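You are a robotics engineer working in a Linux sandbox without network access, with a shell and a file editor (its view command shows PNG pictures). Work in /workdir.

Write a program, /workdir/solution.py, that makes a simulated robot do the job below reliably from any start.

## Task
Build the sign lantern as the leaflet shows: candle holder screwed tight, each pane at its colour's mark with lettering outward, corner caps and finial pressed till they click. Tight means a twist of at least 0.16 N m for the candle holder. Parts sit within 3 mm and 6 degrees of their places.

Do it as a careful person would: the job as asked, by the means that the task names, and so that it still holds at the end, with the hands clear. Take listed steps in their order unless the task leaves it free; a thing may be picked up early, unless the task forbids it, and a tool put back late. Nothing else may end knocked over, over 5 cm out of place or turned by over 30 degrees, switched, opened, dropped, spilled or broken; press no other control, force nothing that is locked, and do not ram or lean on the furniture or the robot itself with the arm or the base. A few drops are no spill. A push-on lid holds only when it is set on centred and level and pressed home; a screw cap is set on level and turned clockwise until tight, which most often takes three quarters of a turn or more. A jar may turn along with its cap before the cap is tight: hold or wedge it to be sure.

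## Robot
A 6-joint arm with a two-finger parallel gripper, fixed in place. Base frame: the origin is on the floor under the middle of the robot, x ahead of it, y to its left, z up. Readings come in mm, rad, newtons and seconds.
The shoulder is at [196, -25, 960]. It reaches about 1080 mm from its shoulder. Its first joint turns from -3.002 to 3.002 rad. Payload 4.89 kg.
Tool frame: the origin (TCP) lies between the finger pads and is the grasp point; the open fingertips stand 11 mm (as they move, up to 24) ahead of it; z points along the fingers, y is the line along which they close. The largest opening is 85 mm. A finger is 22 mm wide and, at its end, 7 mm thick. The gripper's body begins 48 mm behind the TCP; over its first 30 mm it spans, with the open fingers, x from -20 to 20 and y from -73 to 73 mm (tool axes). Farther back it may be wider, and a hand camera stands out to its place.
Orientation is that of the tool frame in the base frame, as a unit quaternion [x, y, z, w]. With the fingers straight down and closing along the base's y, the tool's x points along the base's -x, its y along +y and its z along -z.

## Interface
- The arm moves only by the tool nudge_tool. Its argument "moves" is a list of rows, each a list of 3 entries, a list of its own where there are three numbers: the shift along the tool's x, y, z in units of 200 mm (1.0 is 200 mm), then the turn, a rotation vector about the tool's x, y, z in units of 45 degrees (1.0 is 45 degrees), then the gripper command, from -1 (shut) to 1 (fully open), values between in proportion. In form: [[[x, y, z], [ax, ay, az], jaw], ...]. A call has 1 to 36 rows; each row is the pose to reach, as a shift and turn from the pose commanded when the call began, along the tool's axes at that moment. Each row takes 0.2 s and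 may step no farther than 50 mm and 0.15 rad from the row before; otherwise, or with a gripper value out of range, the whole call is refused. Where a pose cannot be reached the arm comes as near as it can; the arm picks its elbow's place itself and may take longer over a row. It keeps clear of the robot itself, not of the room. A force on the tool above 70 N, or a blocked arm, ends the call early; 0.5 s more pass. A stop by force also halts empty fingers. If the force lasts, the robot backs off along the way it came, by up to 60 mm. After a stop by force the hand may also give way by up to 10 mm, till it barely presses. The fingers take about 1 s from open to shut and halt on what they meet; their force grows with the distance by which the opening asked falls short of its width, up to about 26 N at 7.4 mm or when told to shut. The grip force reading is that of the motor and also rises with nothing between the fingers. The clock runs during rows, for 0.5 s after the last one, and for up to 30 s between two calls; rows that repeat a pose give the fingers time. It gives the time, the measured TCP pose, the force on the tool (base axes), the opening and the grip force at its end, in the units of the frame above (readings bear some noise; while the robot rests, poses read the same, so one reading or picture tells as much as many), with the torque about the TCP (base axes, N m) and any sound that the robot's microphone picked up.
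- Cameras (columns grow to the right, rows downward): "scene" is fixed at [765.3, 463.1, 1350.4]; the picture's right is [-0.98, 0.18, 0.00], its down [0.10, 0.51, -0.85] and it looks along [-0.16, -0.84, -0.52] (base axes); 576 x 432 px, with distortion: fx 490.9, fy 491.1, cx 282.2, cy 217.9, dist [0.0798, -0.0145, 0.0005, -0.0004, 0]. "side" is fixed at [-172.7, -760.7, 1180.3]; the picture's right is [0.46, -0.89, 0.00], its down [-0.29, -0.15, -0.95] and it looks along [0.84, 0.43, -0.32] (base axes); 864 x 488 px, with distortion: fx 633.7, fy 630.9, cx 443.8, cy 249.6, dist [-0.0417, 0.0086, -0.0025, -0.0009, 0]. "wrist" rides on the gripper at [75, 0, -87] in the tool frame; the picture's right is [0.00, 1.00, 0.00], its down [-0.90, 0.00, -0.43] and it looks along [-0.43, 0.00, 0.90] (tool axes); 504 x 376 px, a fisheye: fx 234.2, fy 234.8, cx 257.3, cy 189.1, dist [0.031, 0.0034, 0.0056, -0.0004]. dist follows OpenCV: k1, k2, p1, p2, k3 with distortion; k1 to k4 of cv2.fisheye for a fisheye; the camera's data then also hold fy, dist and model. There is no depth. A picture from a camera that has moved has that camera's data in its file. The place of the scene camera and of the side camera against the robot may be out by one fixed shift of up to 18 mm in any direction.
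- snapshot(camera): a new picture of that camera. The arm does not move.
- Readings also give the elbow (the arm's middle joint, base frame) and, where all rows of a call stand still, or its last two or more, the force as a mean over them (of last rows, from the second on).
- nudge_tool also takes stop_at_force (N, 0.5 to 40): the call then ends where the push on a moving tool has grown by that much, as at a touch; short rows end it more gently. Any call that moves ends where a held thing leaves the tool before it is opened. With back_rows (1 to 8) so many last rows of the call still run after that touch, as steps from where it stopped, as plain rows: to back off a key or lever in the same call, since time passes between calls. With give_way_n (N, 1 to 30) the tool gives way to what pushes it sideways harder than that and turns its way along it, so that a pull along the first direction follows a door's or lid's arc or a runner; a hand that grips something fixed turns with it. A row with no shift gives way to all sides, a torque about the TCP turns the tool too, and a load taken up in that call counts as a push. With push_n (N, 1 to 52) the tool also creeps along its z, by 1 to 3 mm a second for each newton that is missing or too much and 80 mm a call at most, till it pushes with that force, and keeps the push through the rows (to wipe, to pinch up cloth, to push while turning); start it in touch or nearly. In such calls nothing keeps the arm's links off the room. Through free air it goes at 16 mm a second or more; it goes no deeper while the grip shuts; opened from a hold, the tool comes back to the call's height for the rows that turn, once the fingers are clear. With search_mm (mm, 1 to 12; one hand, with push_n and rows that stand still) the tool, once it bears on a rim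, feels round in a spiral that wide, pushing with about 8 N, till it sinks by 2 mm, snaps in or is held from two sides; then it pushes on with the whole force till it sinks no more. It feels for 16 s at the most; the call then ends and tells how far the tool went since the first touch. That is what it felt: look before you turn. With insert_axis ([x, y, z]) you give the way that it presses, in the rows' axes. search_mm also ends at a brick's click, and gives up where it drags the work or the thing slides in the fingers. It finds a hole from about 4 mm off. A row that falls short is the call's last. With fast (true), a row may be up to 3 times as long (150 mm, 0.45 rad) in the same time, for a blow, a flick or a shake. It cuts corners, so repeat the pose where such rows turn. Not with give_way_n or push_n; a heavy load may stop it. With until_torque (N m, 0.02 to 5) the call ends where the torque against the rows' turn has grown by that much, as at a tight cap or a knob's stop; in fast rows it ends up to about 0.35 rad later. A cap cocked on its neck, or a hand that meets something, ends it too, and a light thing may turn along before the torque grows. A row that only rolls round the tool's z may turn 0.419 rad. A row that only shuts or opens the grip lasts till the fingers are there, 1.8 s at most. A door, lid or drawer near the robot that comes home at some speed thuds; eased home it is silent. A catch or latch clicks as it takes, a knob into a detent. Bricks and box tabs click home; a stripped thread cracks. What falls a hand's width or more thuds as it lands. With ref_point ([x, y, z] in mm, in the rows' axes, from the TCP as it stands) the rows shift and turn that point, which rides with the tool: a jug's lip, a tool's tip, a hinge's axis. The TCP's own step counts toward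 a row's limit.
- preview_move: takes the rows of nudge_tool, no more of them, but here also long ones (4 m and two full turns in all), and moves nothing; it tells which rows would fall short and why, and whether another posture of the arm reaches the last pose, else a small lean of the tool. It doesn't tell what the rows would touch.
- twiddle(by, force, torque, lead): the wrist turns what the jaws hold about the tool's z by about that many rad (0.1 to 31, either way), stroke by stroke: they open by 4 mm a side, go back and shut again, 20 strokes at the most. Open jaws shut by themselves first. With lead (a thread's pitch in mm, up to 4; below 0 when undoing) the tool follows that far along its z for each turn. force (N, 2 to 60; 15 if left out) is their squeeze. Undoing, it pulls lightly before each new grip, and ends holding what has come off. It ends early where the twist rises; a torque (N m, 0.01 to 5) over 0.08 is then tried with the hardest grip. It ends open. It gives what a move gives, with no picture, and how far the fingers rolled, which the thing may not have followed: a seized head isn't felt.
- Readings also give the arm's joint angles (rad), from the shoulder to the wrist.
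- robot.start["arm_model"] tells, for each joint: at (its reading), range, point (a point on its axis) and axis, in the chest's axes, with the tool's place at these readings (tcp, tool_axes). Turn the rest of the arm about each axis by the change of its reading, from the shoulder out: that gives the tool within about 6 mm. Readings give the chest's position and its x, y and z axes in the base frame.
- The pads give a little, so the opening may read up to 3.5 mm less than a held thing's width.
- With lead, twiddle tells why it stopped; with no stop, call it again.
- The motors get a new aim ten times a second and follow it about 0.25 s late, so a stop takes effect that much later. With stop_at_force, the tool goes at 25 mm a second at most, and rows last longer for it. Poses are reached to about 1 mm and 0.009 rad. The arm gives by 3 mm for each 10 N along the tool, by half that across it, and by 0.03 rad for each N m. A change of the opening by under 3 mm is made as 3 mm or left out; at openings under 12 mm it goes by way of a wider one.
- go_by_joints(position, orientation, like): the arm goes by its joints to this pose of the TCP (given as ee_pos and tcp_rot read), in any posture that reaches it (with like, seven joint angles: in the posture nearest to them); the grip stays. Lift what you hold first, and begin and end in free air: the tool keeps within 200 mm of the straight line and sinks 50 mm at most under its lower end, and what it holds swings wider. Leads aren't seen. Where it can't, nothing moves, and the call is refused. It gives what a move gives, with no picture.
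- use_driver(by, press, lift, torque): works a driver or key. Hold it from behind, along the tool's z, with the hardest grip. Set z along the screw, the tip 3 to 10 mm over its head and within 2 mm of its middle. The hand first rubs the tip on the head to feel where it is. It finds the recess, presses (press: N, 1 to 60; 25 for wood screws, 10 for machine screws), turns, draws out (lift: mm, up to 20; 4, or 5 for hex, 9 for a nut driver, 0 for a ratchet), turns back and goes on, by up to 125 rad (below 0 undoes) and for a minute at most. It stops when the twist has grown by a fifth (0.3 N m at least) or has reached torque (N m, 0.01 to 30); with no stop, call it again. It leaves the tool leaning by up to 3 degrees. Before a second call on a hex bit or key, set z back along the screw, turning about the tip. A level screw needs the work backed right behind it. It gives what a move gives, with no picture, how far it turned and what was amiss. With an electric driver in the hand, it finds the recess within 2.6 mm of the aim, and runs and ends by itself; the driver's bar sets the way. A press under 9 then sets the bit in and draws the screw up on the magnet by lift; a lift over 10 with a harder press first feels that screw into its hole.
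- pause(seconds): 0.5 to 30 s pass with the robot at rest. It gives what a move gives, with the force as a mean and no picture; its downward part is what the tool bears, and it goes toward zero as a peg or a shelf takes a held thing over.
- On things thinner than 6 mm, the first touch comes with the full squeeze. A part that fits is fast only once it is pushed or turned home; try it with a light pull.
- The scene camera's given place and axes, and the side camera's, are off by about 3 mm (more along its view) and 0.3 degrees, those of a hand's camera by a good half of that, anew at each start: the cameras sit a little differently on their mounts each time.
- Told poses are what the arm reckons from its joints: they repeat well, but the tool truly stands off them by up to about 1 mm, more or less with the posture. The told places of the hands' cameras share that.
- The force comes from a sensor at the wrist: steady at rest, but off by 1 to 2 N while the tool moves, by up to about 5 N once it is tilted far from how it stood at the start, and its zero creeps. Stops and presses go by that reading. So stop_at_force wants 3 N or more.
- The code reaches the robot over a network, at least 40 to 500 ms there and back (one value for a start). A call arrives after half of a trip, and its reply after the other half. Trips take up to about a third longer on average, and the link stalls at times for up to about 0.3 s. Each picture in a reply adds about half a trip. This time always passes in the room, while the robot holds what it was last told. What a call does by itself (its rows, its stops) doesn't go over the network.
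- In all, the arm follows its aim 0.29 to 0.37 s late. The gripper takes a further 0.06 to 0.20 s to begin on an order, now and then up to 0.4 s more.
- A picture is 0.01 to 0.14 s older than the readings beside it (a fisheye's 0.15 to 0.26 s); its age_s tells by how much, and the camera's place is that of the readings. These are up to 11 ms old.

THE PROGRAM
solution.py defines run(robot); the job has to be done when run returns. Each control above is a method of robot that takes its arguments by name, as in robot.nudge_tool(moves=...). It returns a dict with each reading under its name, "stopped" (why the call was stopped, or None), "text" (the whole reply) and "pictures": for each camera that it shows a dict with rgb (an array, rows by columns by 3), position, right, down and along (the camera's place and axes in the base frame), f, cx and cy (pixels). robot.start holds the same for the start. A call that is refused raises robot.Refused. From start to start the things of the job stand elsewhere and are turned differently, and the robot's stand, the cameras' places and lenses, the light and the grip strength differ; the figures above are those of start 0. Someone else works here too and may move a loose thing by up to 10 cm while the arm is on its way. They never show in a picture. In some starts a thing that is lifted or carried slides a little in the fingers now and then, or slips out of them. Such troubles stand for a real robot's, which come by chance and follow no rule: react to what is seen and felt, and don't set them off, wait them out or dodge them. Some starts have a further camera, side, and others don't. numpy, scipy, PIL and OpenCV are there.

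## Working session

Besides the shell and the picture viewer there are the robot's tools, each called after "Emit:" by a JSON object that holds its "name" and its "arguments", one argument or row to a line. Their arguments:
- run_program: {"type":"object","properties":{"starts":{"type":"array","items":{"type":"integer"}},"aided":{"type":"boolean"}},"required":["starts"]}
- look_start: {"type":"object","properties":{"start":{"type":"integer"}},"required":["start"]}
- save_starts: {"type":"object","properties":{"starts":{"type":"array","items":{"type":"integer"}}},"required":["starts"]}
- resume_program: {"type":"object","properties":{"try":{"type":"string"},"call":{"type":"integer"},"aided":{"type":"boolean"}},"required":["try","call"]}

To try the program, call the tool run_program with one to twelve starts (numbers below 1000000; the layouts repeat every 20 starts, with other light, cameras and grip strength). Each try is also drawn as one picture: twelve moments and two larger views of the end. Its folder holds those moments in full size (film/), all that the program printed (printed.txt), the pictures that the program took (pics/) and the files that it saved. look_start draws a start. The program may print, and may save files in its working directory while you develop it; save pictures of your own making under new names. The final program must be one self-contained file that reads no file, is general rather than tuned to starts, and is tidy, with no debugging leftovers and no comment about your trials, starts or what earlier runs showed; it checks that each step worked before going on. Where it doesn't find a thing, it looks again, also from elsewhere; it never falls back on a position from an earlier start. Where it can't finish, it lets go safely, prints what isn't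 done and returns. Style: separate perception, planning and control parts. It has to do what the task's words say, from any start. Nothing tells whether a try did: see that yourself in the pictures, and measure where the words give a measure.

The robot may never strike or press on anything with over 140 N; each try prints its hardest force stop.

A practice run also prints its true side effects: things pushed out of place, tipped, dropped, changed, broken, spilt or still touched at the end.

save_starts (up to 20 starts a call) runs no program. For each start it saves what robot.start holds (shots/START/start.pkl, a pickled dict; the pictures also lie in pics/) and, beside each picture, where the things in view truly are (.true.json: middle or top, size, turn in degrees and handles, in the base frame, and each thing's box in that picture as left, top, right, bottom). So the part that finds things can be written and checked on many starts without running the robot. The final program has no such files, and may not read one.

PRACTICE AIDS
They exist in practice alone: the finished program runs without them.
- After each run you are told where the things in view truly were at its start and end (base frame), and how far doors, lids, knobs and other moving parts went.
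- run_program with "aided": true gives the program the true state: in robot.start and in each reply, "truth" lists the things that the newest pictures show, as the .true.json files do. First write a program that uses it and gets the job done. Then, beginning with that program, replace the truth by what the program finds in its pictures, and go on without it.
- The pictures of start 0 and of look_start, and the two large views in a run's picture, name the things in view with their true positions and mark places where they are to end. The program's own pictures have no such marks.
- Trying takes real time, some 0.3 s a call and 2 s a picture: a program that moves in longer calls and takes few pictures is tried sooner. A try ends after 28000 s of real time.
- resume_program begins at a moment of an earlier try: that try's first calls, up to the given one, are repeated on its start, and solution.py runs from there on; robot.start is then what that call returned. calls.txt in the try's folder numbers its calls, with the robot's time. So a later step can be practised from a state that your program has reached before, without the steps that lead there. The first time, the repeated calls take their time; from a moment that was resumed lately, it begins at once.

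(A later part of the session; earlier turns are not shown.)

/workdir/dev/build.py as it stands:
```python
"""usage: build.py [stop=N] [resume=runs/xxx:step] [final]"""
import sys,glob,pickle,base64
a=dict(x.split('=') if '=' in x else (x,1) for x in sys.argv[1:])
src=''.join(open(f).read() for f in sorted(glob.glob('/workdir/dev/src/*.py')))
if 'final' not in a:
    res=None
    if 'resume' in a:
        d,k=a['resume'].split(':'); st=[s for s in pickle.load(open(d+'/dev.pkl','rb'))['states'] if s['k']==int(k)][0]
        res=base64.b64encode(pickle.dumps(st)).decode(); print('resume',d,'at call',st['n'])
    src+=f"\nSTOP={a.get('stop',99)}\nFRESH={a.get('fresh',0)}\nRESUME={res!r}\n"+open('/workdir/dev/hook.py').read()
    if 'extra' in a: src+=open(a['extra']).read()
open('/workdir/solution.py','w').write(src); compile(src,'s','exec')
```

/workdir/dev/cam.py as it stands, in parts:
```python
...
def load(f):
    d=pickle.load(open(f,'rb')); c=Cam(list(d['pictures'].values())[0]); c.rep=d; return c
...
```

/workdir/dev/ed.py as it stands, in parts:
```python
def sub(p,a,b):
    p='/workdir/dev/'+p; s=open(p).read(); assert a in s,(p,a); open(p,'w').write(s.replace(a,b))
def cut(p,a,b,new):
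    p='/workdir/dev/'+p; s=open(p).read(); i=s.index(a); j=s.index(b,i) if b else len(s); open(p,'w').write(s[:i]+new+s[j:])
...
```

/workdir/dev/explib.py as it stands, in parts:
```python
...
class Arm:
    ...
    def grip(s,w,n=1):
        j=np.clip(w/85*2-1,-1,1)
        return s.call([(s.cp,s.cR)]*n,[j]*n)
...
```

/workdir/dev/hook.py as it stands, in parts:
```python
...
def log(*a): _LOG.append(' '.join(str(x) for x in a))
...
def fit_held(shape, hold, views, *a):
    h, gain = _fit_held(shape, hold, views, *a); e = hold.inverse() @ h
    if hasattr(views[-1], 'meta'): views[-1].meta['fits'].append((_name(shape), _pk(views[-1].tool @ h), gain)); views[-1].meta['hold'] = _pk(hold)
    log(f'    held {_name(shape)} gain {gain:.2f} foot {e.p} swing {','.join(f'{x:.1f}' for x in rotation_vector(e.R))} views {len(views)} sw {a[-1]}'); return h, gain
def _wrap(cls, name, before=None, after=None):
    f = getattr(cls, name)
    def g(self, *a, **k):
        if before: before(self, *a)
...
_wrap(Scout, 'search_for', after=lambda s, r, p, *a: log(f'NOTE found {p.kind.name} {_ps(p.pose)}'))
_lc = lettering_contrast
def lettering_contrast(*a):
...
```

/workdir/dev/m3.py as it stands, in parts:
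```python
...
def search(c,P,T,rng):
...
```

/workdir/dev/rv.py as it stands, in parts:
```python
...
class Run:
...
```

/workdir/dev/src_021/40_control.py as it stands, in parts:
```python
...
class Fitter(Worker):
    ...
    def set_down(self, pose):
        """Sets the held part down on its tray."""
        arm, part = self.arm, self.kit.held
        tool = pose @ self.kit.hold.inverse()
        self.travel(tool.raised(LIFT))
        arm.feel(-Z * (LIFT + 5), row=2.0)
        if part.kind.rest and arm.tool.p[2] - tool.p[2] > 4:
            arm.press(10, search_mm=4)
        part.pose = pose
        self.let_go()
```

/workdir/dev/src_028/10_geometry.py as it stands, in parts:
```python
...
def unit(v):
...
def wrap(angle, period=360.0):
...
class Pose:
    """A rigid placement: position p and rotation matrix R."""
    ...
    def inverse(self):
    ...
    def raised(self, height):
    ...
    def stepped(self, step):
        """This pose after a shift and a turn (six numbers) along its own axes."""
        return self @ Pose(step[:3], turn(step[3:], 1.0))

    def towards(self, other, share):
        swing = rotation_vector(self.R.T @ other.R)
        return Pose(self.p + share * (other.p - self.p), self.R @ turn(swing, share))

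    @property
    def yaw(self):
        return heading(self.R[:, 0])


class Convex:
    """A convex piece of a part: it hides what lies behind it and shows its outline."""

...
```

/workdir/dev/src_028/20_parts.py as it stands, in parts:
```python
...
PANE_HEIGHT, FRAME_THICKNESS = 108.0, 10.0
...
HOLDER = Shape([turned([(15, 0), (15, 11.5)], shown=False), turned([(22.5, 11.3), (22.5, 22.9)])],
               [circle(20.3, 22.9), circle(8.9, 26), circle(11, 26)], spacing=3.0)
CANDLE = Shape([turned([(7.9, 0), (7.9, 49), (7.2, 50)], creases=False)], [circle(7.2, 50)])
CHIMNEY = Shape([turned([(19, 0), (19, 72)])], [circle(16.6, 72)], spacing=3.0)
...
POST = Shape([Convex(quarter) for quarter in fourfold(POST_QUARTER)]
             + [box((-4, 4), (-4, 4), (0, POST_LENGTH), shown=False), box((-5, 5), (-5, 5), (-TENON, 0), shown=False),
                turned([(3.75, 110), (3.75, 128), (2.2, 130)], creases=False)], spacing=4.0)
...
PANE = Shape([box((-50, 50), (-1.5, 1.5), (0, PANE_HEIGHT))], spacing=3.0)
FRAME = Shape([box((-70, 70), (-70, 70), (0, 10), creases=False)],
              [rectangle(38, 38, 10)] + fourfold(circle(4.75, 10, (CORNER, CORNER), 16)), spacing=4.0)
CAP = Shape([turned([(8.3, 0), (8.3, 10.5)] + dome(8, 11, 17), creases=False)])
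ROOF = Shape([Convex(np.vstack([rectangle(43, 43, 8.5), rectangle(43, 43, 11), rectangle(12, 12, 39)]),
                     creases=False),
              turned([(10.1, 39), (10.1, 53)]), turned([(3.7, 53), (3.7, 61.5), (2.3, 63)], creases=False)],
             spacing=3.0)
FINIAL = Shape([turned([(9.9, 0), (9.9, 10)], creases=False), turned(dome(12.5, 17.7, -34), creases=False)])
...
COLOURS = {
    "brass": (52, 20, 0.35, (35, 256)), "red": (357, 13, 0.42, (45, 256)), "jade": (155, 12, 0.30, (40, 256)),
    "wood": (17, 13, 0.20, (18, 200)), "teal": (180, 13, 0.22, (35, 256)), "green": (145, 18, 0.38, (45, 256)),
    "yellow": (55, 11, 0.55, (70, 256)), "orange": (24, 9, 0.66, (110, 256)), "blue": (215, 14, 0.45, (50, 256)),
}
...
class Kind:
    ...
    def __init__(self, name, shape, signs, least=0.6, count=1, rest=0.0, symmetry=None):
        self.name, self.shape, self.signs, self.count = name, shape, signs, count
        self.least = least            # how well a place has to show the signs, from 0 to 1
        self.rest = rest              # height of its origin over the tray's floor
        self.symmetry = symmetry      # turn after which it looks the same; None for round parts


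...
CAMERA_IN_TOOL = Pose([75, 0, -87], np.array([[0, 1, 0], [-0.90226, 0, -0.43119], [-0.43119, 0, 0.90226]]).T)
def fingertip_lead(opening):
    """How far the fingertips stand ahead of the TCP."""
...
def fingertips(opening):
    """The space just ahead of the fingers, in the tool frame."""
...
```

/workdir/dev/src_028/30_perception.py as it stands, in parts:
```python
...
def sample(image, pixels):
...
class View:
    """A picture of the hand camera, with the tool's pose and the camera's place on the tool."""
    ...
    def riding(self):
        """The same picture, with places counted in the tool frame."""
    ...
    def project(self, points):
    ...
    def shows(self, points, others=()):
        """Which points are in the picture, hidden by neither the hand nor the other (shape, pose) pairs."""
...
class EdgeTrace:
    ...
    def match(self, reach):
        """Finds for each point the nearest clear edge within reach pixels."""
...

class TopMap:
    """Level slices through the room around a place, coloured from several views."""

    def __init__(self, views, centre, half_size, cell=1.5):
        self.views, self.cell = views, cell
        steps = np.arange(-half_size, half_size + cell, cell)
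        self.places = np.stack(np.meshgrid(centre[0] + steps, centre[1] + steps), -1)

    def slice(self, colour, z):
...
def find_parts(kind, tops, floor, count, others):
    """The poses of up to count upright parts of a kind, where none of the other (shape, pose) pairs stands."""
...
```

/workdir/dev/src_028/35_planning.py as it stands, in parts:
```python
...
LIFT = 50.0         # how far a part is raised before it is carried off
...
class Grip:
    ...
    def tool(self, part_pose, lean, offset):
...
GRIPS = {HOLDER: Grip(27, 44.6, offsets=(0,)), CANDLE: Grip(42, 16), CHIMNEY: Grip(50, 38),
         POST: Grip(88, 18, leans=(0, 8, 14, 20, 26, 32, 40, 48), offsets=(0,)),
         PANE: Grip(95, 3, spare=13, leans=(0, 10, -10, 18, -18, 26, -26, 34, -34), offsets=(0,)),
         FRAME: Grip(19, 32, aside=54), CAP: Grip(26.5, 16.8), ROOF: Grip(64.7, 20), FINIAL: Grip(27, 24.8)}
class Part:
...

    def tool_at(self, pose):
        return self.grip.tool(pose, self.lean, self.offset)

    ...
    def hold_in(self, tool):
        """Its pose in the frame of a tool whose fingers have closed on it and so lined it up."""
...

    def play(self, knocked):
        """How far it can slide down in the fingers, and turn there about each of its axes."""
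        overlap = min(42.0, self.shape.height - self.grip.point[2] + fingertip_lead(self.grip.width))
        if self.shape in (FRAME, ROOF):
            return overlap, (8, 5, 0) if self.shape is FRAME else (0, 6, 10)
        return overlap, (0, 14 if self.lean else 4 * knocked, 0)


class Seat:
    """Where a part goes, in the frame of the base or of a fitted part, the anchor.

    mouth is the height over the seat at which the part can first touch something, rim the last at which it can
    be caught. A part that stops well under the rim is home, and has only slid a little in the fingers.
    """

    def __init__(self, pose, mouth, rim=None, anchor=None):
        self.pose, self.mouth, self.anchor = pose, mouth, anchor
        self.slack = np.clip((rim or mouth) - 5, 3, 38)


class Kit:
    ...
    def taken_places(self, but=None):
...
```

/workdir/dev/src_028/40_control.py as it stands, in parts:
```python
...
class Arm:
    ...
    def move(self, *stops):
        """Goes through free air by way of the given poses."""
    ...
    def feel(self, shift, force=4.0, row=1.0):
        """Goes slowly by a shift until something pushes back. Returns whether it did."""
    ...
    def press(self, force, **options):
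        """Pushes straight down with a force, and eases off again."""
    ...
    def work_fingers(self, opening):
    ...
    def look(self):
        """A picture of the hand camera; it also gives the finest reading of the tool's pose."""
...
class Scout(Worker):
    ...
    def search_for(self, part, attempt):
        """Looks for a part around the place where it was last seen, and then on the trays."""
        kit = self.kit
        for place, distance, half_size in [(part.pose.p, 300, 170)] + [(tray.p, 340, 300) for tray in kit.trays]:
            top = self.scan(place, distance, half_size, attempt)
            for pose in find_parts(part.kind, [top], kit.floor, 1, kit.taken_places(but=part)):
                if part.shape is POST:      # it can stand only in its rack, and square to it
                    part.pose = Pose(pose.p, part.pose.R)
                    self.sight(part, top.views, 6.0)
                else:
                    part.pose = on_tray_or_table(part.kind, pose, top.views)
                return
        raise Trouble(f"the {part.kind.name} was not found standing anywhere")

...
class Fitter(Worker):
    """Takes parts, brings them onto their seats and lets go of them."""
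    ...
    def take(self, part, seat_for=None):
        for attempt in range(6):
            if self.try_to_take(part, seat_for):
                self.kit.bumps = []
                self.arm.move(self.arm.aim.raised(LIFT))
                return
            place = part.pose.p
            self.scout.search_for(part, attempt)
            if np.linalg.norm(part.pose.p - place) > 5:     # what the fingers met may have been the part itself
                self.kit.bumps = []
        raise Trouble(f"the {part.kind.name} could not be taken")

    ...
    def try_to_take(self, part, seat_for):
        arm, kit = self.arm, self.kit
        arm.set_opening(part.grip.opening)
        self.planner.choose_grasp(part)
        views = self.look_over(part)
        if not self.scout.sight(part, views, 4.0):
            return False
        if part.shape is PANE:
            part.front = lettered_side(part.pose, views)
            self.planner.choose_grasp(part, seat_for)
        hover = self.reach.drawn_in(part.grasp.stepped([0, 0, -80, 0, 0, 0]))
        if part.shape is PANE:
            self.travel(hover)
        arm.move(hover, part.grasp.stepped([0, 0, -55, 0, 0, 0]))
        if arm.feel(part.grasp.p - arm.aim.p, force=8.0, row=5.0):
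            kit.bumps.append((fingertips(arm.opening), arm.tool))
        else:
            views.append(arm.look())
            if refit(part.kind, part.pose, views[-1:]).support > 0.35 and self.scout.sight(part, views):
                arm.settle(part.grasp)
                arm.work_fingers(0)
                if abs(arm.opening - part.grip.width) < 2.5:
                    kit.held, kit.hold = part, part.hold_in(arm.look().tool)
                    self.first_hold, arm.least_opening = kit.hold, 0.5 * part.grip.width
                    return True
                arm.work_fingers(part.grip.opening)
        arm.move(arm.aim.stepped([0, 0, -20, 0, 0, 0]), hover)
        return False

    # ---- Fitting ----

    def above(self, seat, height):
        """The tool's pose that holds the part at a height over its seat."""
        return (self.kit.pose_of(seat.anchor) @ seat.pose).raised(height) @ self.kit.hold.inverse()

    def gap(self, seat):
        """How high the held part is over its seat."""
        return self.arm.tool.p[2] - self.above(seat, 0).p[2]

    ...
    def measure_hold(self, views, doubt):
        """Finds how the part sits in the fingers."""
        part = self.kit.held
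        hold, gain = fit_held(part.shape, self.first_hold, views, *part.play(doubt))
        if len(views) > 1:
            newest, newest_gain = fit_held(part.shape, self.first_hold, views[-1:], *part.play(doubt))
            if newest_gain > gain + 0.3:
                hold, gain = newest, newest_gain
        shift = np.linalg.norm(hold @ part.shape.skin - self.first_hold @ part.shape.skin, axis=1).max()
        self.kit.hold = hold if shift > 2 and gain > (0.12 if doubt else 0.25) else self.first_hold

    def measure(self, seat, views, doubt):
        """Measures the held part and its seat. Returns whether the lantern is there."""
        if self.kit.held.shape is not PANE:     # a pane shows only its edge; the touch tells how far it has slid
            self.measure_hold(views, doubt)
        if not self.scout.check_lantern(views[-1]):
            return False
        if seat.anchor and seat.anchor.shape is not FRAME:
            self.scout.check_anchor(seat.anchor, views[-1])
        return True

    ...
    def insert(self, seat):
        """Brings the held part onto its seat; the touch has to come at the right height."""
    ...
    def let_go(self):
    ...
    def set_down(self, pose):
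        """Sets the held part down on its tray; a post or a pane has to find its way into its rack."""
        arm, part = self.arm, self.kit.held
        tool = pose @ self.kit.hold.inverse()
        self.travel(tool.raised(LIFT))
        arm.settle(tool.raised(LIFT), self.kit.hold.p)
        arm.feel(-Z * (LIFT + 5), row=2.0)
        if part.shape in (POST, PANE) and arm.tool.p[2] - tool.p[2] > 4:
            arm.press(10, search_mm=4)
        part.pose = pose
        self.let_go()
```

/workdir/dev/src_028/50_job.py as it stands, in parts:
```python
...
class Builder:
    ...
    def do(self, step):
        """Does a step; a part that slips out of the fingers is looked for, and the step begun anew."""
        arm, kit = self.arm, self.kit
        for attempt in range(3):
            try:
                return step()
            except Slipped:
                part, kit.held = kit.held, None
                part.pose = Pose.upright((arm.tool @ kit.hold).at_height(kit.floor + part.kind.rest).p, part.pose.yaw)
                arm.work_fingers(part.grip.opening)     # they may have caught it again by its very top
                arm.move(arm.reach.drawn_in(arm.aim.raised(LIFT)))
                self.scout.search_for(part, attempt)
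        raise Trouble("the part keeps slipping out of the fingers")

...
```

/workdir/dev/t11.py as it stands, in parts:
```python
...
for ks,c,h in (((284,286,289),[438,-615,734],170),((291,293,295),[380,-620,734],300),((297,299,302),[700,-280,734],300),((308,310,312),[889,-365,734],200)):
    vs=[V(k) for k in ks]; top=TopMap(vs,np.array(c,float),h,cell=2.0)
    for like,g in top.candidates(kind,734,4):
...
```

```bash
cd /workdir && cat > dev/t13.py <<'E'
import sys,re,json; sys.path.insert(0,'/workdir/dev')
from rv import *
def pane_slide(hold, before, after, farthest, dbg=False):
    slides = np.arange(0, farthest)
    ends = hold @ np.array([[-48, 0, PANE_HEIGHT - slide] for slide in slides])
    views = [view.riding() for view in (before, after)]
    tints = [unit(sample(view.image, view.project(ends)) + 3) for view in views]
    change = np.linalg.norm(tints[0] - tints[1], axis=1)
    gone = views[1].shows(ends) * (np.minimum(change, 2*T) - T)
    if dbg: print('   ',''.join('.' if g==0 else str(int(min(9,b*20))) for b,g in zip(change,gone)))
    return int(slides[np.argmax(np.cumsum(gone))])
T=float(sys.argv[1])
res=[]
if os.path.exists('tmp/pv.pkl'): data=pickle.load(open('tmp/pv.pkl','rb'))
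else:
  data=[]
  for lg in sorted(glob.glob('/workdir/runs/0[12]*/log.txt')):
    d=os.path.dirname(lg); k=int(d.split('/')[-1][:3])
    if k not in (17,18,19,24): continue
    L=open(lg).read().split('\n'); step=''; looks=[]
    for l in L:
        if l.startswith('===='): step=l.split(' ',2)[2].strip(); looks=[]; lean=0
        if 'pane' not in step: continue
        m=re.search(r'LOOK (\d+) (\S+)',l)
        if m: looks.append((int(m[1]),m[2]))
        m=re.match(r'\s+took lean (\S+)',l)
        if m: lean=int(m[1]); looks=looks[-1:]
        m=re.match(r'\s+gap (\S+)',l)
        if m:
            if 'take' in looks[0][1]: data.append((d,step.split()[0],lean,float(m[1]),[k for k,w in looks]))
            looks=[]
  pickle.dump(data,open('tmp/pv.pkl','wb'))
R={}
for d,c,lean,gap,ks in data:
    r=R.setdefault(d,None) or Run(d); R[d]=r
    hold=GRIPS[PANE].tool(Pose(),lean,0).inverse()
    e=[pane_slide(hold,r[ks[0]],r[k],37) for k in ks[1:]]; res.append(max(e))
    if max(e)>9 or gap>3:
        print(d[-12:],c,lean,gap,e,ks); pane_slide(hold,r[ks[0]],r[ks[1]],37,1)
print(len(res),np.bincount(res))
def V(f):
    j=json.load(open(f+'.json')); j['rgb']=cv2.imread(f+'.png')[...,::-1]; j.setdefault('f',j.get('fx')); return View(j,Pose(),CAMERA_IN_TOOL,3)
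print(pane_slide(GRIPS[PANE].tool(Pose(),0,0).inverse(),V('/workdir/runs/028_start501/pics/278_wrist'),V('/workdir/runs/030_start501/pics/281_wrist'),37,1))
E
python dev/t13.py 0.2 2>&1 | tail -40; grep -n "def unit" -A4 dev/src/10*.py
```

```text
    ....222222322333444444444444445667777
/017_start45 yellow 0 -0.1 [36, 36] [58, 59, 60]
    .....33333333444444444544445545555666
/019_start49 green 0 4.2 [0, 0] [79, 80, 81]
    ......0000000000010012222211232331122
/019_start53 orange 10 3.6 [36, 36] [72, 73, 74]
    4444444444444555444443456777777765544
/019_start56 blue 0 -0.2 [0, 36] [65, 66, 67]
    ...0000001112222333344445555666777888
/019_start56 green 0 0.1 [36, 36] [79, 80, 81]
    ...2233333444455556667777888999999999
/019_start57 yellow 0 0.3 [0, 28] [58, 59, 60]
    ...22222222233333344444444444........
/019_start59 yellow 0 -0.1 [0, 36] [58, 59, 60]
    ........23333333344444434444334444444
/019_start60 yellow 0 0.1 [36, 36] [58, 59, 60]
    ....111111222223334445566665556677888
024_start200 yellow 0 0.2 [36, 36] [58, 59, 60]
    ...2222122233444555556666777777777888
024_start200 orange 0 0.2 [36, 36] [72, 73, 74]
    ...1111000000112233444555566666777887
024_start203 yellow 0 -0.2 [0, 24] [58, 59, 60]
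    ....222222223333334444444............
024_start204 yellow 0 -0.0 [10, 9] [58, 59, 60]
    ......4444433322221111100000000000000
024_start205 yellow 0 0.0 [36, 36] [60, 61, 62]
    ..22222222222333344444445555555677776
024_start210 orange 0 5.4 [0, 0] [74, 75, 76]
    ...........22222222111111000000010001
024_start211 yellow 0 3.5 [0, 0] [58, 59, 60]
    ...0000000011112223333333344433454455
024_start211 blue 0 6.6 [0, 0] [65, 66, 67]
    ...2122111111111000111100000112111110
024_start211 orange 0 3.6 [0, 0] [72, 73, 74]
    ...3332322222223333333333223321135435
024_start211 green 0 6.9 [0, 0] [79, 80, 81]
    ...3310000100000000000000122333222332
152 [125   0   0   1   2   1   0   0   2   1   1   0   0   0   0   0   0   0   0   0   0   0   0   0   1   1   0   0   1   0   0   0   0   0   0   0  16]
    .....44444444446998766666667784000000
30
37:def unit(v):
38-    return v / (np.linalg.norm(v, axis=-1, keepdims=True) + 1e-12)
39-
40-
41-def wrap(angle, period=360.0):
```

```bash
cd /workdir && python - <<'E'
import re
s=open('dev/t13.py').read()
a=s.index('def pane_slide'); b=s.index('T=float')
s=s[:a]+'''def pane_slide(hold, before, after, farthest, dbg=False):
    slides = np.arange(0, farthest)
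    view = after.riding()
    ends = hold @ np.array([[-48, 0, PANE_HEIGHT - slide] for slide in slides])
    hue, saturation, value = cv2.cvtColor(sample(view.image, view.project(ends))[None], cv2.COLOR_RGB2HSV)[0].T
    bare = (np.abs(wrap(hue - COLOURS[C][0])) > T) | (saturation < 0.3)
    gone = view.shows(ends) * (value > 40) * (bare - 0.5)
    if dbg: print('   ',''.join('.' if g==0 else '#o'[int(b)] for b,g in zip(bare,gone)), hue[8::7].round(), saturation[8::7].round(2), value[8::7].round())
    return int(slides[np.argmax(np.cumsum(gone))])
'''+s[b:]
s=s.replace("    hold=GRIPS","    C=c; hold=GRIPS").replace("for k in ks[1:]]","for k in ks]").replace("print(pane_slide(GR","C='yellow'; print(pane_slide(GR").replace("r[ks[1]],37,1)","r[ks[int(np.argmax(e))]],37,1)")
open('dev/t13.py','w').write(s)
E
python dev/t13.py 22 2>&1 | tail -50
```

```text
/017_start36 green 0 0.1 [0, 36, 36] [79, 80, 81]
    .........oooooooooooooooooooooooooooo [123. 119. 113. 113. 104.] [0.34 0.26 0.23 0.22 0.18] [153. 157. 152. 137.  96.]
/017_start37 blue 0 0.8 [0, 25, 25] [65, 66, 67]
    .......ooooooooooooooooooo########### [ 31.  30. 176. 211. 210.] [0.06 0.04 0.42 0.83 0.84] [ 95.  92.  97. 105.  96.]
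/017_start40 blue 0 5.0 [0, 0, 0] [65, 66, 67]
    ......############################### [215. 213. 212. 212. 211.] [0.65 0.72 0.78 0.84 0.93] [249. 224. 202. 150.  68.]
/019_start49 green 0 4.2 [0, 0, 0] [79, 80, 81]
    ......#####################.......... [136. 138. 140. 148. 128.] [0.6  0.66 0.79 0.79 0.88] [119.  98.  68.  33.  22.]
/019_start53 orange 10 3.6 [2, 0, 0] [72, 73, 74]
    ooo#####################ooooooooo#### [ 13.  15.  14. 358.   6.] [0.36 0.45 0.43 0.25 0.58] [251. 246. 184.  54.  40.]
/019_start56 green 0 0.1 [0, 36, 36] [79, 80, 81]
    ...######oooooooooooooooooooooooooooo [123. 117. 109. 101.  68.] [0.33 0.27 0.21 0.17 0.11] [175. 176. 184. 174. 114.]
/019_start60 yellow 0 0.1 [0, 0, 36] [58, 59, 60]
    ....###############oooooooooooooooooo [57. 54. 55. 54. 49.] [0.47 0.4  0.26 0.23 0.12] [200. 198. 197. 189. 146.]
024_start210 orange 0 5.4 [0, 0, 0] [74, 75, 76]
    ...........########################## [25. 25. 25. 24. 23.] [0.61 0.73 0.83 0.85 0.86] [251. 251. 248. 201.  92.]
024_start211 yellow 0 3.5 [0, 0, 0] [58, 59, 60]
    ...################################## [51. 51. 52. 52. 50.] [0.54 0.64 0.67 0.66 0.77] [234. 214. 195. 143.  44.]
024_start211 blue 0 6.6 [0, 0, 0] [65, 66, 67]
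    ...################################## [217. 215. 215. 215. 215.] [0.58 0.63 0.67 0.66 0.78] [235. 207. 184. 141.  50.]
024_start211 orange 0 3.6 [0, 0, 0] [72, 73, 74]
    ...############################...... [23. 23. 23. 22. 18.] [0.76 0.77 0.77 0.71 0.91] [186. 148. 120.  54.  22.]
024_start211 green 0 6.9 [0, 5, 5] [79, 80, 81]
    ...ooo###################oooooooo.... [135. 138. 139. 104. 137.] [0.48 0.48 0.53 0.54 0.76] [112. 101.  83.  53.  33.]
152 [142   0   1   1   2   1   1   0   0   0   0   0   0   0   0   0   0   0   0   0   0   0   0   0   0   1   0   0   0   0   0   0   0   0   0   0   3]
    .....ooooooooo.....oooooooooooo###### [ 19. 338. 334. 172.  52.] [0.6  0.22 0.03 0.45 0.85] [ 86.  26.  95.  93. 166.]
30
```

```bash
cd /workdir && cat dev/ed.py; cat dev/x_drop2.py; ls dev/src
```

```text
def sub(p,a,b):
    p='/workdir/dev/'+p; s=open(p).read(); assert a in s,(p,a); open(p,'w').write(s.replace(a,b))
def cut(p,a,b,new):
    p='/workdir/dev/'+p; s=open(p).read(); i=s.index(a); j=s.index(b,i) if b else len(s); open(p,'w').write(s[:i]+new+s[j:])
G,K,P,L,C,J='src/10_geometry.py','src/20_parts.py','src/30_perception.py','src/35_planning.py','src/40_control.py','src/50_job.py'
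_take = Fitter.take; _dropped = set()
def _t(self, part, seat_for=None):
    arm = self.arm; first = id(part) not in _dropped; _dropped.add(id(part)); n = len(self.kit.fitted(part.kind.name))
    _take(self, part, seat_for)
    if first and part.shape is HOLDER:
        log('NOTE staged text'); arm.move(arm.aim.raised(-35)); arm.work_fingers(part.grip.width + 4); arm.set_opening(0)
        rd = Arm._read
        def once(a, reply):
            Arm._read = rd; rd(a, dict(reply, grip_width=30.0, stopped='stopped in row 6: the held thing left the tool', text=reply['text'] + '\nstopped in row 6: the held thing left the tool; the commanded pose is now the measured one'))
        Arm._read = once; arm.send([arm.aim.raised(20), arm.aim.raised(35)])
    elif first and part.shape in (POST, CHIMNEY, CANDLE):
        h = (50, 45, 50, 45)[n]; log(f'NOTE staged drop {h:.0f}'); arm.move(arm.aim.raised(h - LIFT))
        arm.work_fingers(part.grip.width + 3); arm.work_fingers(0); arm.move(arm.aim.raised(LIFT))
Fitter.take = _t
10_geometry.py
20_parts.py
30_perception.py
35_planning.py
40_control.py
50_job.py
```

```bash
cd /workdir && cat > tmp/e1.py <<'E'
import sys; sys.path.insert(0,'/workdir/dev')
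from ed import *
sub(K,'''        self.name, self.shape, self.signs, self.count = name, shape, signs, count
''','''        self.name, self.shape, self.signs, self.count = name, shape, signs, count
        self.colour = signs[0][0]
''')
sub(P,'''class TopMap:''','''def pane_slide(colour, hold, view, farthest):
    """How far a held pane has slid down; the far end of its top edge shows between the fingers."""
    view, slides = view.riding(), np.arange(0.0, farthest)
    ends = hold @ np.array([[-48, 0, PANE_HEIGHT - slide] for slide in slides])
    hue, saturation, value = cv2.cvtColor(sample(view.image, view.project(ends))[None], cv2.COLOR_RGB2HSV)[0].T
    bare = (np.abs(wrap(hue - COLOURS[colour][0])) > 22) | (saturation < 0.25)
    return slides[np.argmax(np.cumsum(view.shows(ends) * (value > 40) * (bare - 0.5)))]


class TopMap:''')
cut(L,'    def play(self, knocked):','\n\nclass Seat','''    def play(self, knocked):
        """How far it can turn in the fingers about each of its axes."""
        if self.shape in (FRAME, ROOF):
            return (8, 5, 0) if self.shape is FRAME else (0, 6, 10)
        return 0, 14 if self.lean else 4 * knocked, 0

    def could_stand(self, pose):
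        """A post or a pane stands only in its rack, and that cannot have gone far."""
        return self.shape not in (POST, PANE) or np.linalg.norm(pose.p - self.home.p) < 115
''')
sub(L,'''    def tool_at(self, pose):
        return self.grip.tool''','''    @property
    def overlap(self):
        """How far it can slide down in the fingers."""
        return min(42.0, self.shape.height - self.grip.point[2] + fingertip_lead(self.grip.width))

    def tool_at(self, pose):
        return self.grip.tool''')
sub(C,'''            for pose in find_parts(part.kind, [top], kit.floor, 1, kit.taken_places(but=part)):
                if part.shape is POST:      # it can stand only in its rack, and square to it
''','''            poses = find_parts(part.kind, [top], kit.floor, 4, kit.taken_places(but=part))
            for pose in filter(part.could_stand, poses):
                if part.shape is POST:      # it stands square to its rack
''')
sub(C,'''            if self.try_to_take(part, seat_for):
                self.kit.bumps = []
                self.arm.move(self.arm.aim.raised(LIFT))
                return
''','''            if self.try_to_take(part, seat_for) and self.lift():
                return
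''')
sub(C,'''kit.held, kit.hold = part, part.hold_in(arm.look().tool)''','''kit.held, kit.hold, kit.bumps = part, part.hold_in(arm.look().tool), []''')
sub(C,'''    # ---- Fitting ----
''','''    def lift(self):
        """Lifts the held part. Returns False if it slid to the fingertips, and so was put back."""
        arm, grasp = self.arm, self.arm.aim
        arm.move(grasp.raised(LIFT))
        if self.hangs_low(arm.look()):
            if self.touch_down(grasp) > 6:
                self.let_go()
                return False
            arm.move(grasp.raised(LIFT))
        return True

    def hangs_low(self, view):
        """Whether a picture shows the held part slid most of the way to the fingertips."""
        part = self.kit.held
        if part.shape is PANE:
            return pane_slide(part.kind.colour, self.first_hold, view, part.overlap) > 0.6 * part.overlap
        hold, gain = fit_held(part.shape, self.first_hold, [view], part.overlap, part.play(False))
        return gain > 0.25 and (hold.inverse() @ self.first_hold).p[2] > 0.6 * part.overlap

    def touch_down(self, tool):
        """Lowers the held part until it bears, a post or a pane into its rack. Returns how far over tool that is."""
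        arm = self.arm
        arm.feel(-Z * (LIFT + 5), row=2.0)
        if self.kit.held.shape in (POST, PANE) and arm.tool.p[2] - tool.p[2] > 4:
            arm.press(10, search_mm=4)
        return arm.tool.p[2] - tool.p[2]

    # ---- Fitting ----
''')
sub(C,'''views, *part.play(doubt))''','''views, part.overlap, part.play(doubt))''')
sub(C,'''views[-1:], *part.play(doubt))''','''views[-1:], part.overlap, part.play(doubt))''')
sub(C,'''        """Sets the held part down on its tray; a post or a pane has to find its way into its rack."""''','''        """Sets the held part down on its tray."""''')
sub(C,'''        arm.feel(-Z * (LIFT + 5), row=2.0)
        if part.shape in (POST, PANE) and arm.tool.p[2] - tool.p[2] > 4:
            arm.press(10, search_mm=4)
        part.pose = pose
''','''        self.touch_down(tool)
        part.pose = pose
''')
sub(C,'''# a pane shows only its edge; the touch tells how far it has slid''','''# a pane shows only its edge; the touch tells when it is home''')
sub(J,'''                part, kit.held = kit.held, None
''','''                part, kit.held = kit.held, None
                print(f"The {part.kind.name} has slipped out of the fingers.")
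''')
sub('hook.py','''_lc = lettering_contrast''','''_wrap(Fitter, 'hangs_low', after=lambda s, r, v: r and log('NOTE hangs low'))
_wrap(Fitter, 'touch_down', after=lambda s, r, t: log(f'NOTE touched down {r:.1f}'))
_psl = pane_slide
def pane_slide(*a):
    c = _psl(*a); log('    pane slide', c); return c
_lc = lettering_contrast''')
E
python tmp/e1.py && cat > dev/x_slide.py <<'E'
_lift = Fitter.lift; _seen = set()
def _lf(self):
    arm, part = self.arm, self.kit.held
    if id(part) in _seen: return _lift(self)
    _seen.add(id(part)); n = len(_seen); grasp = arm.aim
    s = {PANE: (31, 26, 33, 0)[n % 4], POST: (38, 30, 0, 34)[n % 4], CANDLE: 25, CHIMNEY: 35, HOLDER: 14, FRAME: 10, ROOF: 0, CAP: 0, FINIAL: 0}[part.shape]
    log(f'NOTE staged slide {s}')
    if s:
        keep, arm.least_opening = arm.least_opening, None
        arm.work_fingers(part.grip.width + 10); arm.move(arm.aim.raised(s)); arm.work_fingers(0); arm.least_opening = keep
    elif part.shape in (PANE, POST):
        self.hangs_low = lambda view: (self.__dict__.pop('hangs_low'), True)[1]
    arm.move(grasp.raised(LIFT))
    if self.hangs_low(arm.look()):
        if self.touch_down(grasp) > 6:
            self.let_go()
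            return False
        arm.move(grasp.raised(LIFT))
    return True
Fitter.lift = _lf
E
python dev/build.py extra=dev/x_slide.py
```

```text
(no output)
```

Emit:
{"name": "run_program", "arguments": {
  "starts": [501,502,503,504]
}}

```text
start 501: the program ran to its end; ended at 1136 s after 517 calls; force stops 0; side effects: none; picture: runs/031_start501/film.png
truly, at the start (base frame, mm): sign lantern base middle [542.0, -452.0, 751.0], turned -138.0 degrees; sign candle middle [383.0, -544.0, 759.0], turned -134.0 degrees; glass chimney middle [490.0, -646.0, 770.0], turned -134.0 degrees; lantern post middle [850.0, -269.0, 807.0], turned -137.0 degrees; lantern post middle [805.0, -311.0, 807.0], turned -137.0 degrees; lantern post middle [759.0, -353.0, 807.0], turned -137.0 degrees; lantern post middle [714.0, -395.0, 807.0], turned -137.0 degrees; green lantern pane middle [341.0, -702.0, 788.0], turned -134.0 degrees; orange lantern pane middle [403.0, -761.0, 788.0], turned -134.0 degrees; blue lantern pane middle [310.0, -672.0, 788.0], turned -134.0 degrees; yellow lantern pane middle [372.0, -732.0, 788.0], turned -134.0 degrees; lantern top frame middle [705.0, -183.0, 747.0], turned -137.0 degrees; lantern roof middle [251.0, -616.0, 765.0], turned -134.0 degrees; candle holder middle [432.0, -590.0, 747.0], turned -134.0 degrees; corner cap middle [571.0, -229.0, 743.0], turned -137.0 degrees; corner cap middle [606.0, -267.0, 743.0], turned -137.0 degrees
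truly, at the end (base frame, mm): sign lantern base middle [542.0, -452.0, 751.0], turned -138.0 degrees; sign candle middle [542.0, -452.0, 800.0], turned -123.0 degrees; glass chimney middle [542.0, -453.0, 811.0], turned -124.0 degrees; lantern post middle [619.0, -457.0, 816.0], turned 132.0 degrees; lantern post middle [537.0, -529.0, 816.0], turned 131.0 degrees; lantern post middle [464.0, -447.0, 816.0], turned -139.0 degrees; lantern post middle [547.0, -374.0, 816.0], turned 131.0 degrees; green lantern pane middle [341.0, -701.0, 788.0], turned -134.0 degrees; orange lantern pane middle [403.0, -761.0, 788.0], turned -134.0 degrees; blue lantern pane middle [316.0, -666.0, 799.0], turned -136.0 degrees; yellow lantern pane middle [583.0, -416.0, 812.0], turned 131.0 degrees; lantern top frame middle [705.0, -183.0, 747.0], turned -137.0 degrees; lantern roof middle [251.0, -615.0, 765.0], turned -134.0 degrees; candle holder middle [542.0, -452.0, 774.0], turned 43.0 degrees; corner cap middle [571.0, -229.0, 743.0], turned -137.0 degrees; corner cap middle [606.0, -267.0, 743.0], turned -137.0 degrees
Stopped at blue pane: the blue pane could not be taken. Not done: blue pane, orange pane, green pane, top frame, corner cap 1, corner cap 2, corner cap 3, corner cap 4, roof, finial.

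start 502: the program ran to its end; ended at 1655 s after 741 calls; force stops 0; side effects: none; picture: runs/031_start502/film.png
truly, at the start (base frame, mm): sign lantern base middle [666.0, -292.0, 751.0], turned -49.0 degrees; sign candle middle [477.0, -352.0, 759.0], turned -133.0 degrees; glass chimney middle [585.0, -451.0, 770.0], turned -133.0 degrees; lantern post middle [956.0, -106.0, 807.0], turned -141.0 degrees; lantern post middle [908.0, -145.0, 807.0], turned -141.0 degrees; lantern post middle [860.0, -185.0, 807.0], turned -141.0 degrees; lantern post middle [812.0, -224.0, 807.0], turned -141.0 degrees; green lantern pane middle [438.0, -511.0, 788.0], turned -133.0 degrees; orange lantern pane middle [502.0, -569.0, 788.0], turned -133.0 degrees; blue lantern pane middle [407.0, -482.0, 788.0], turned -133.0 degrees; yellow lantern pane middle [470.0, -540.0, 788.0], turned -133.0 degrees; lantern top frame middle [816.0, -11.0, 747.0], turned -141.0 degrees; lantern roof middle [367.0, -401.0, 765.0], turned -168.0 degrees; candle holder middle [527.0, -397.0, 747.0], turned -133.0 degrees; corner cap middle [679.0, -50.0, 743.0], turned -141.0 degrees; corner cap middle [712.0, -90.0, 743.0], turned -141.0 degrees
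truly, at the end (base frame, mm): sign lantern base middle [666.0, -292.0, 751.0], turned -49.0 degrees; sign candle middle [665.0, -292.0, 800.0], turned -106.0 degrees; glass chimney middle [665.0, -293.0, 811.0], turned -107.0 degrees; lantern post middle [661.0, -370.0, 816.0], turned 131.0 degrees; lantern post middle [671.0, -215.0, 816.0], turned 131.0 degrees; lantern post middle [589.0, -287.0, 816.0], turned -139.0 degrees; lantern post middle [744.0, -297.0, 816.0], turned 132.0 degrees; green lantern pane middle [626.0, -329.0, 812.0], turned -49.0 degrees; orange lantern pane middle [704.0, -333.0, 812.0], turned 41.0 degrees; blue lantern pane middle [708.0, -256.0, 812.0], turned 131.0 degrees; yellow lantern pane middle [630.0, -252.0, 812.0], turned -139.0 degrees; lantern top frame middle [666.0, -293.0, 873.0], turned 131.0 degrees; lantern roof middle [666.0, -292.0, 902.0], turned -139.0 degrees; candle holder middle [666.0, -292.0, 774.0], turned 69.0 degrees; corner cap middle [744.0, -297.0, 888.0], turned -114.0 degrees; corner cap middle [589.0, -287.0, 888.0], turned -160.0 degrees
The lantern is built.

start 503: the program ran to its end; ended at 1514 s after 728 calls; force stops 0; side effects: none; picture: runs/031_start503/film.png
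truly, at the start (base frame, mm): sign lantern base middle [607.0, -313.0, 751.0], turned -132.0 degrees; sign candle middle [451.0, -387.0, 759.0], turned -135.0 degrees; glass chimney middle [555.0, -491.0, 770.0], turned -135.0 degrees; lantern post middle [919.0, -130.0, 807.0], turned -135.0 degrees; lantern post middle [875.0, -174.0, 807.0], turned -135.0 degrees; lantern post middle [832.0, -217.0, 807.0], turned -135.0 degrees; lantern post middle [788.0, -261.0, 807.0], turned -135.0 degrees; green lantern pane middle [406.0, -544.0, 788.0], turned -135.0 degrees; orange lantern pane middle [467.0, -605.0, 788.0], turned -135.0 degrees; blue lantern pane middle [375.0, -514.0, 788.0], turned -135.0 degrees; yellow lantern pane middle [436.0, -574.0, 788.0], turned -135.0 degrees; lantern top frame middle [771.0, -49.0, 747.0], turned -135.0 degrees; lantern roof middle [311.0, -484.0, 765.0], turned -151.0 degrees; candle holder middle [499.0, -435.0, 747.0], turned -135.0 degrees; corner cap middle [639.0, -101.0, 743.0], turned -135.0 degrees; corner cap middle [675.0, -138.0, 743.0], turned -135.0 degrees
truly, at the end (base frame, mm): sign lantern base middle [607.0, -313.0, 751.0], turned -132.0 degrees; sign candle middle [607.0, -312.0, 800.0], turned -116.0 degrees; glass chimney middle [608.0, -313.0, 811.0], turned -117.0 degrees; lantern post middle [685.0, -308.0, 816.0], turned 140.0 degrees; lantern post middle [603.0, -235.0, 816.0], turned -130.0 degrees; lantern post middle [611.0, -390.0, 816.0], turned 138.0 degrees; lantern post middle [530.0, -317.0, 816.0], turned -130.0 degrees; green lantern pane middle [567.0, -276.0, 812.0], turned -132.0 degrees; orange lantern pane middle [571.0, -354.0, 812.0], turned -42.0 degrees; blue lantern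 pane middle [648.0, -350.0, 812.0], turned 48.0 degrees; yellow lantern pane middle [644.0, -272.0, 812.0], turned 138.0 degrees; lantern top frame middle [607.0, -312.0, 873.0], turned 138.0 degrees; lantern roof middle [606.0, -312.0, 902.0], turned -132.0 degrees; candle holder middle [607.0, -313.0, 774.0], turned 125.0 degrees; corner cap middle [685.0, -308.0, 888.0], turned -133.0 degrees; corner cap middle [530.0, -317.0, 888.0], turned -146.0 degrees
The lantern is built.

start 504: the program ran to its end; ended at 1479 s after 728 calls; force stops 0; side effects: none; picture: runs/031_start504/film.png
truly, at the start (base frame, mm): sign lantern base middle [459.0, -368.0, 751.0], turned 125.0 degrees; sign candle middle [300.0, -474.0, 759.0], turned -133.0 degrees; glass chimney middle [408.0, -574.0, 770.0], turned -133.0 degrees; lantern post middle [774.0, -203.0, 807.0], turned -136.0 degrees; lantern post middle [729.0, -246.0, 807.0], turned -136.0 degrees; lantern post middle [684.0, -289.0, 807.0], turned -136.0 degrees; lantern post middle [639.0, -331.0, 807.0], turned -136.0 degrees; green lantern pane middle [261.0, -633.0, 788.0], turned -133.0 degrees; orange lantern pane middle [324.0, -691.0, 788.0], turned -133.0 degrees; blue lantern pane middle [229.0, -603.0, 788.0], turned -133.0 degrees; yellow lantern pane middle [292.0, -662.0, 788.0], turned -133.0 degrees; lantern top frame middle [627.0, -119.0, 747.0], turned -136.0 degrees; lantern roof middle [204.0, -510.0, 765.0], turned 38.0 degrees; candle holder middle [349.0, -519.0, 747.0], turned -133.0 degrees; corner cap middle [493.0, -168.0, 743.0], turned -136.0 degrees; corner cap middle [529.0, -205.0, 743.0], turned -136.0 degrees
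truly, at the end (base frame, mm): sign lantern base middle [459.0, -368.0, 751.0], turned 125.0 degrees; sign candle middle [459.0, -368.0, 800.0], turned -116.0 degrees; glass chimney middle [459.0, -368.0, 811.0], turned -113.0 degrees; lantern post middle [473.0, -292.0, 816.0], turned -146.0 degrees; lantern post middle [445.0, -445.0, 816.0], turned 123.0 degrees; lantern post middle [382.0, -354.0, 816.0], turned -145.0 degrees; lantern post middle [536.0, -382.0, 816.0], turned 127.0 degrees; green lantern pane middle [505.0, -338.0, 812.0], turned 124.0 degrees; orange lantern pane middle [428.0, -322.0, 812.0], turned -146.0 degrees; blue lantern pane middle [413.0, -400.0, 812.0], turned -55.0 degrees; yellow lantern pane middle [491.0, -414.0, 812.0], turned 35.0 degrees; lantern top frame middle [459.0, -368.0, 873.0], turned 125.0 degrees; lantern roof middle [459.0, -369.0, 902.0], turned 35.0 degrees; candle holder middle [459.0, -368.0, 774.0], turned 51.0 degrees; corner cap middle [536.0, -382.0, 888.0], turned -147.0 degrees; corner cap middle [382.0, -354.0, 888.0], turned -147.0 degrees
The post has slipped out of the fingers.
The lantern is built.
```

```bash
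cd /workdir && python dev/build.py final; for s in 501 502 503 504; do echo == $s; grep -E "^====|NOTE|pane slide" runs/031_start$s/log.txt | cut -c1-70 | awk '/^====/{printf "\n%s %s %s:",$3,$4,$5; next}{sub(/NOTE /,""); sub(/\[.*/,""); printf " | %s",$0}' | grep -v "cap\|roof\|finial\|finding"; echo; done
```

```text
== 501

candle holder : | staged slide 14 | hangs low | touched down 14.1 | found candle holder 
candle  : | staged slide 25 | hangs low | touched down 25.4 | found candle 
chimney  : | staged slide 35 | hangs low | touched down 35.0 | found chimney 
post 1 : | staged slide 38 | hangs low | touched down 36.4 | found post 
post 2 : | staged slide 30 | hangs low | touched down 28.1 | found post 
post 3 : | staged slide 0 | touched down 0.3
post 4 : | staged slide 34 | hangs low | touched down 32.6 | found post 
yellow pane : | staged slide 31 |     pane slide 28.0 | hangs low | touched down 30.8 | found yellow pane  |     pane slide 0.0
blue pane : | staged slide 26 |     pane slide 23.0 | hangs low | touched down 44.6 | found blue pane  | found blue pane  | found blue pane  | found blue pane  | found blue pane  | found blue pane 

== 502

candle holder : | staged slide 14 | hangs low | touched down 13.9 | found candle holder 
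candle  : | staged slide 25 | hangs low | touched down 25.5 | found candle 
chimney  : | found chimney  | staged slide 35 | hangs low | touched down 34.8 | found chimney 
post 1 : | staged slide 38 | hangs low | touched down 36.0 | found post 
post 2 : | staged slide 30 | hangs low | touched down 28.4 | found post 
post 3 : | staged slide 0 | touched down -0.4
post 4 : | staged slide 34 | hangs low | touched down 32.2 | found post 
yellow pane : | staged slide 31 |     pane slide 27.0 | hangs low | touched down 29.9 | found yellow pane  |     pane slide 0.0
blue pane : | staged slide 26 |     pane slide 23.0 | hangs low | touched down 25.0 | found blue pane  |     pane slide 0.0
orange pane : | staged slide 33 |     pane slide 29.0 | hangs low | touched down 32.2 | found orange pane  |     pane slide 0.0
green pane : | staged slide 0 | touched down -0.2
top frame : | staged slide 10 | hangs low | touched down 10.1 | found top frame 

== 503

candle holder : | staged slide 14 | hangs low | touched down 14.1 | found candle holder  | found candle holder  | touched down -0.1
candle  : | staged slide 25 | hangs low | touched down 24.9 | found candle 
chimney  : | staged slide 35 | hangs low | touched down 35.1 | found chimney 
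post 1 : | staged slide 38 | hangs low | touched down 35.8 | found post 
post 2 : | staged slide 30 | hangs low | touched down 28.5 | found post 
post 3 : | staged slide 0 | touched down 0.1
post 4 : | staged slide 34 | hangs low | touched down 32.9 | found post 
yellow pane : | staged slide 31 |     pane slide 27.0 | hangs low | touched down 30.4 | found yellow pane  |     pane slide 0.0
blue pane : | staged slide 26 |     pane slide 22.0
orange pane : | staged slide 33 |     pane slide 30.0 | hangs low | touched down 31.9 | found orange pane  |     pane slide 0.0
green pane : | staged slide 0 | touched down 0.9
top frame : | staged slide 10 | hangs low | touched down 10.2 | found top frame 

== 504

candle holder : | staged slide 14 | hangs low | touched down 14.2 | found candle holder 
candle  : | staged slide 25 | hangs low | touched down 25.5 | found candle 
chimney  : | staged slide 35 | hangs low | touched down 34.3 | found chimney 
post 1 : | staged slide 38 | found post 
post 2 : | staged slide 30 | hangs low | touched down 28.7 | found post 
post 3 : | staged slide 0 | touched down -0.3
post 4 : | staged slide 34 | hangs low | touched down 32.5 | found post 
yellow pane : | staged slide 31 |     pane slide 27.0 | hangs low | touched down 30.7 | found yellow pane  |     pane slide 0.0
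blue pane : | staged slide 26 |     pane slide 23.0 | hangs low | touched down 26.1 | found blue pane  |     pane slide 0.0
orange pane : | staged slide 33 |     pane slide 29.0 | hangs low | touched down 33.1 | found orange pane  |     pane slide 0.0
green pane : | staged slide 0 | touched down 0.0
top frame : | staged slide 10 | hangs low | touched down 9.6 | found top frame 
```

```bash
cd /workdir && awk '/==== 9 /,0' runs/031_start501/log.txt | grep -v "travel.move" | sed -n 10,48p | cut -c1-260
```

```text
    fit PANE [ 310.4 -672.4  733.4] yaw 45.4 tilt 1.6 sup 0.90/136 d=[0.69, 0.14, 0.01] r=[-0.1 -0.2 -0.2]
    fit PANE [ 309.9 -672.7  733.4] yaw 45.5 tilt 1.5 sup 0.92/454 d=[0.17, -0.15, 0.01] r=[-0.1 -0.1 -0.1]
#440 settle.move n=5  t=953.3 p=[307.3, -671.5, 829.1] r=45.2/0.1,0.0 F=[0.6, -1.6, -0.7] T=[0.23, 0.09, -0.01] w=16.8/0.2 
#441 settle.move n=5  t=955.1 p=[308.9, -671.1, 828.9] r=45.3/0.1,0.0 F=[-0.3, -1.3, -1.1] T=[0.2, -0.04, -0.01] w=16.8/0.1 
#442 try_to_take.work_fingers n=3  t=956.9 p=[309.3, -671.5, 828.9] r=45.4/0.3,-0.1 F=[1.8, -3.1, -0.6] T=[0.05, -0.14, 0.09] w=3.2/27.6 mean force: [1.09, -2.47, -0.76]
#443 LOOK 123 fit_pane.take.try_to_take [ 309.6 -671.7  828.7]
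NOTE staged slide 26
#444 _lf.work_fingers n=3  t=958.5 p=[308.7, -670.9, 828.8] r=45.4/-0.1,0.2 F=[-0.1, -1.3, -0.6] T=[0.18, -0.01, -0.02] w=12.8/0.0 mean force: [0.33, -1.41, -0.67]
#445 _lf.move n=5  t=960.3 p=[308.9, -670.9, 855.3] r=45.4/-0.1,0.2 F=[-0.3, -0.9, -0.9] T=[0.12, -0.04, -0.04] w=12.8/0.1 
#446 _lf.work_fingers n=3  t=962.1 p=[309.1, -671.0, 855.2] r=45.5/-0.0,0.1 F=[0.2, -1.4, -0.7] T=[0.07, -0.08, 0.02] w=3.2/27.9 mean force: [0.02, -1.25, -0.84]
#447 _lf.move n=5  t=963.8 p=[308.9, -670.7, 878.6] r=45.4/-0.1,0.2 F=[-0.2, -0.8, -1.5] T=[0.12, -0.03, -0.02] w=2.8/27.6 
#448 LOOK 124 fit_pane.take._lf [ 309.1 -670.6  878.9]
    pane slide 23.0
NOTE hangs low
#449 touch_down.feel n=28 {'stop_at_force': 4.0} t=965.5 p=[309.1, -671.0, 875.2] r=45.5/-0.0,0.1 F=[0.0, -1.2, 0.1] T=[0.11, -0.04, -0.01] w=2.8/27.7 stopped in row 5: force
#450 touch_down.press n=4 {'push_n': 10, 'insert_axis': [-0.0, -0.0, 1.0], 'search_mm': 4} t=982.8 p=[305.8, -669.6, 873.5] r=43.2/-0.3,-0.5 F=[0.3, -2.3, 6.1] T=[-0.09, 0.22, -0.02] w=3.2/28.4 mean force: [0.52, -0.8, 6.19] | the tool went since the first tou
#451 touch_down.press n=2  t=984.0 p=[305.1, -669.7, 873.7] r=43.2/-0.0,-0.3 F=[0.0, -3.3, 1.6] T=[-0.05, 0.01, -0.05] w=3.2/28.0 
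NOTE touched down 44.6
#452 let_go.work_fingers n=3  t=985.6 p=[306.0, -668.8, 872.7] r=43.1/-0.0,-0.3 F=[-0.3, -1.0, -0.7] T=[0.14, -0.04, -0.01] w=16.8/0.1 mean force: [-0.26, -1.3, -0.43]
#453 let_go.move n=6  t=987.5 p=[305.9, -669.2, 927.3] r=43.1/-0.0,-0.3 F=[-0.3, -0.6, -1.1] T=[0.09, -0.05, -0.04] w=16.8/0.0 
#455 LOOK 125 scan.look_around.look_at [ 338.1 -634.   940.4]
#457 LOOK 126 scan.look_around.look_at [ 316.5 -693.4  944.7]
#459 LOOK 127 scan.look_around.look_at [ 263.2 -659.5  941.1]
NOTE found blue pane [ 320.5 -669.7  733.4] yaw 48.4 tilt 1.0
#461 LOOK 128 take.try_to_take.look_over [ 271.8 -624.3  908.5]
#463 LOOK 129 take.try_to_take.look_over [ 365.4 -714.7  908.6]
    fit PANE [ 314.  -669.4  733.4] yaw 49.6 tilt 0.5 sup 0.35/313 d=[-6.45, 0.3, 0.0] r=[1.  1.2 1.2]
#465 LOOK 130 scan.look_around.look_at [ 321.8 -620.7  940.7]
#467 LOOK 131 scan.look_around.look_at [ 337.7 -682.6  944.4]
#469 LOOK 132 scan.look_around.look_at [ 275.4 -685.8  941.1]
NOTE found blue pane [ 327.7 -663.3  733.4] yaw 45.9 tilt 1.5
#471 LOOK 133 take.try_to_take.look_over [ 281.9 -616.4  907.9]
#473 LOOK 134 take.try_to_take.look_over [ 370.1 -709.1  908.5]
    fit PANE [ 323.6 -662.   733.4] yaw 48.0 tilt 1.3 sup 0.33/318 d=[-4.07, 1.34, -0.01] r=[0.  0.1 2. ]
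#475 LOOK 135 scan.look_around.look_at [ 374.  -645.2  940.4]
#477 LOOK 136 scan.look_around.look_at [ 322.4 -683.9  944.6]
#479 LOOK 137 scan.look_around.look_at [ 296.2 -625.7  940.6]
#481 LOOK 138 scan.look_around.look_at [ 419.6 -602.3  975.1]
#483 LOOK 139 scan.look_around.look_at [ 353.7 -640.   984.2]
```

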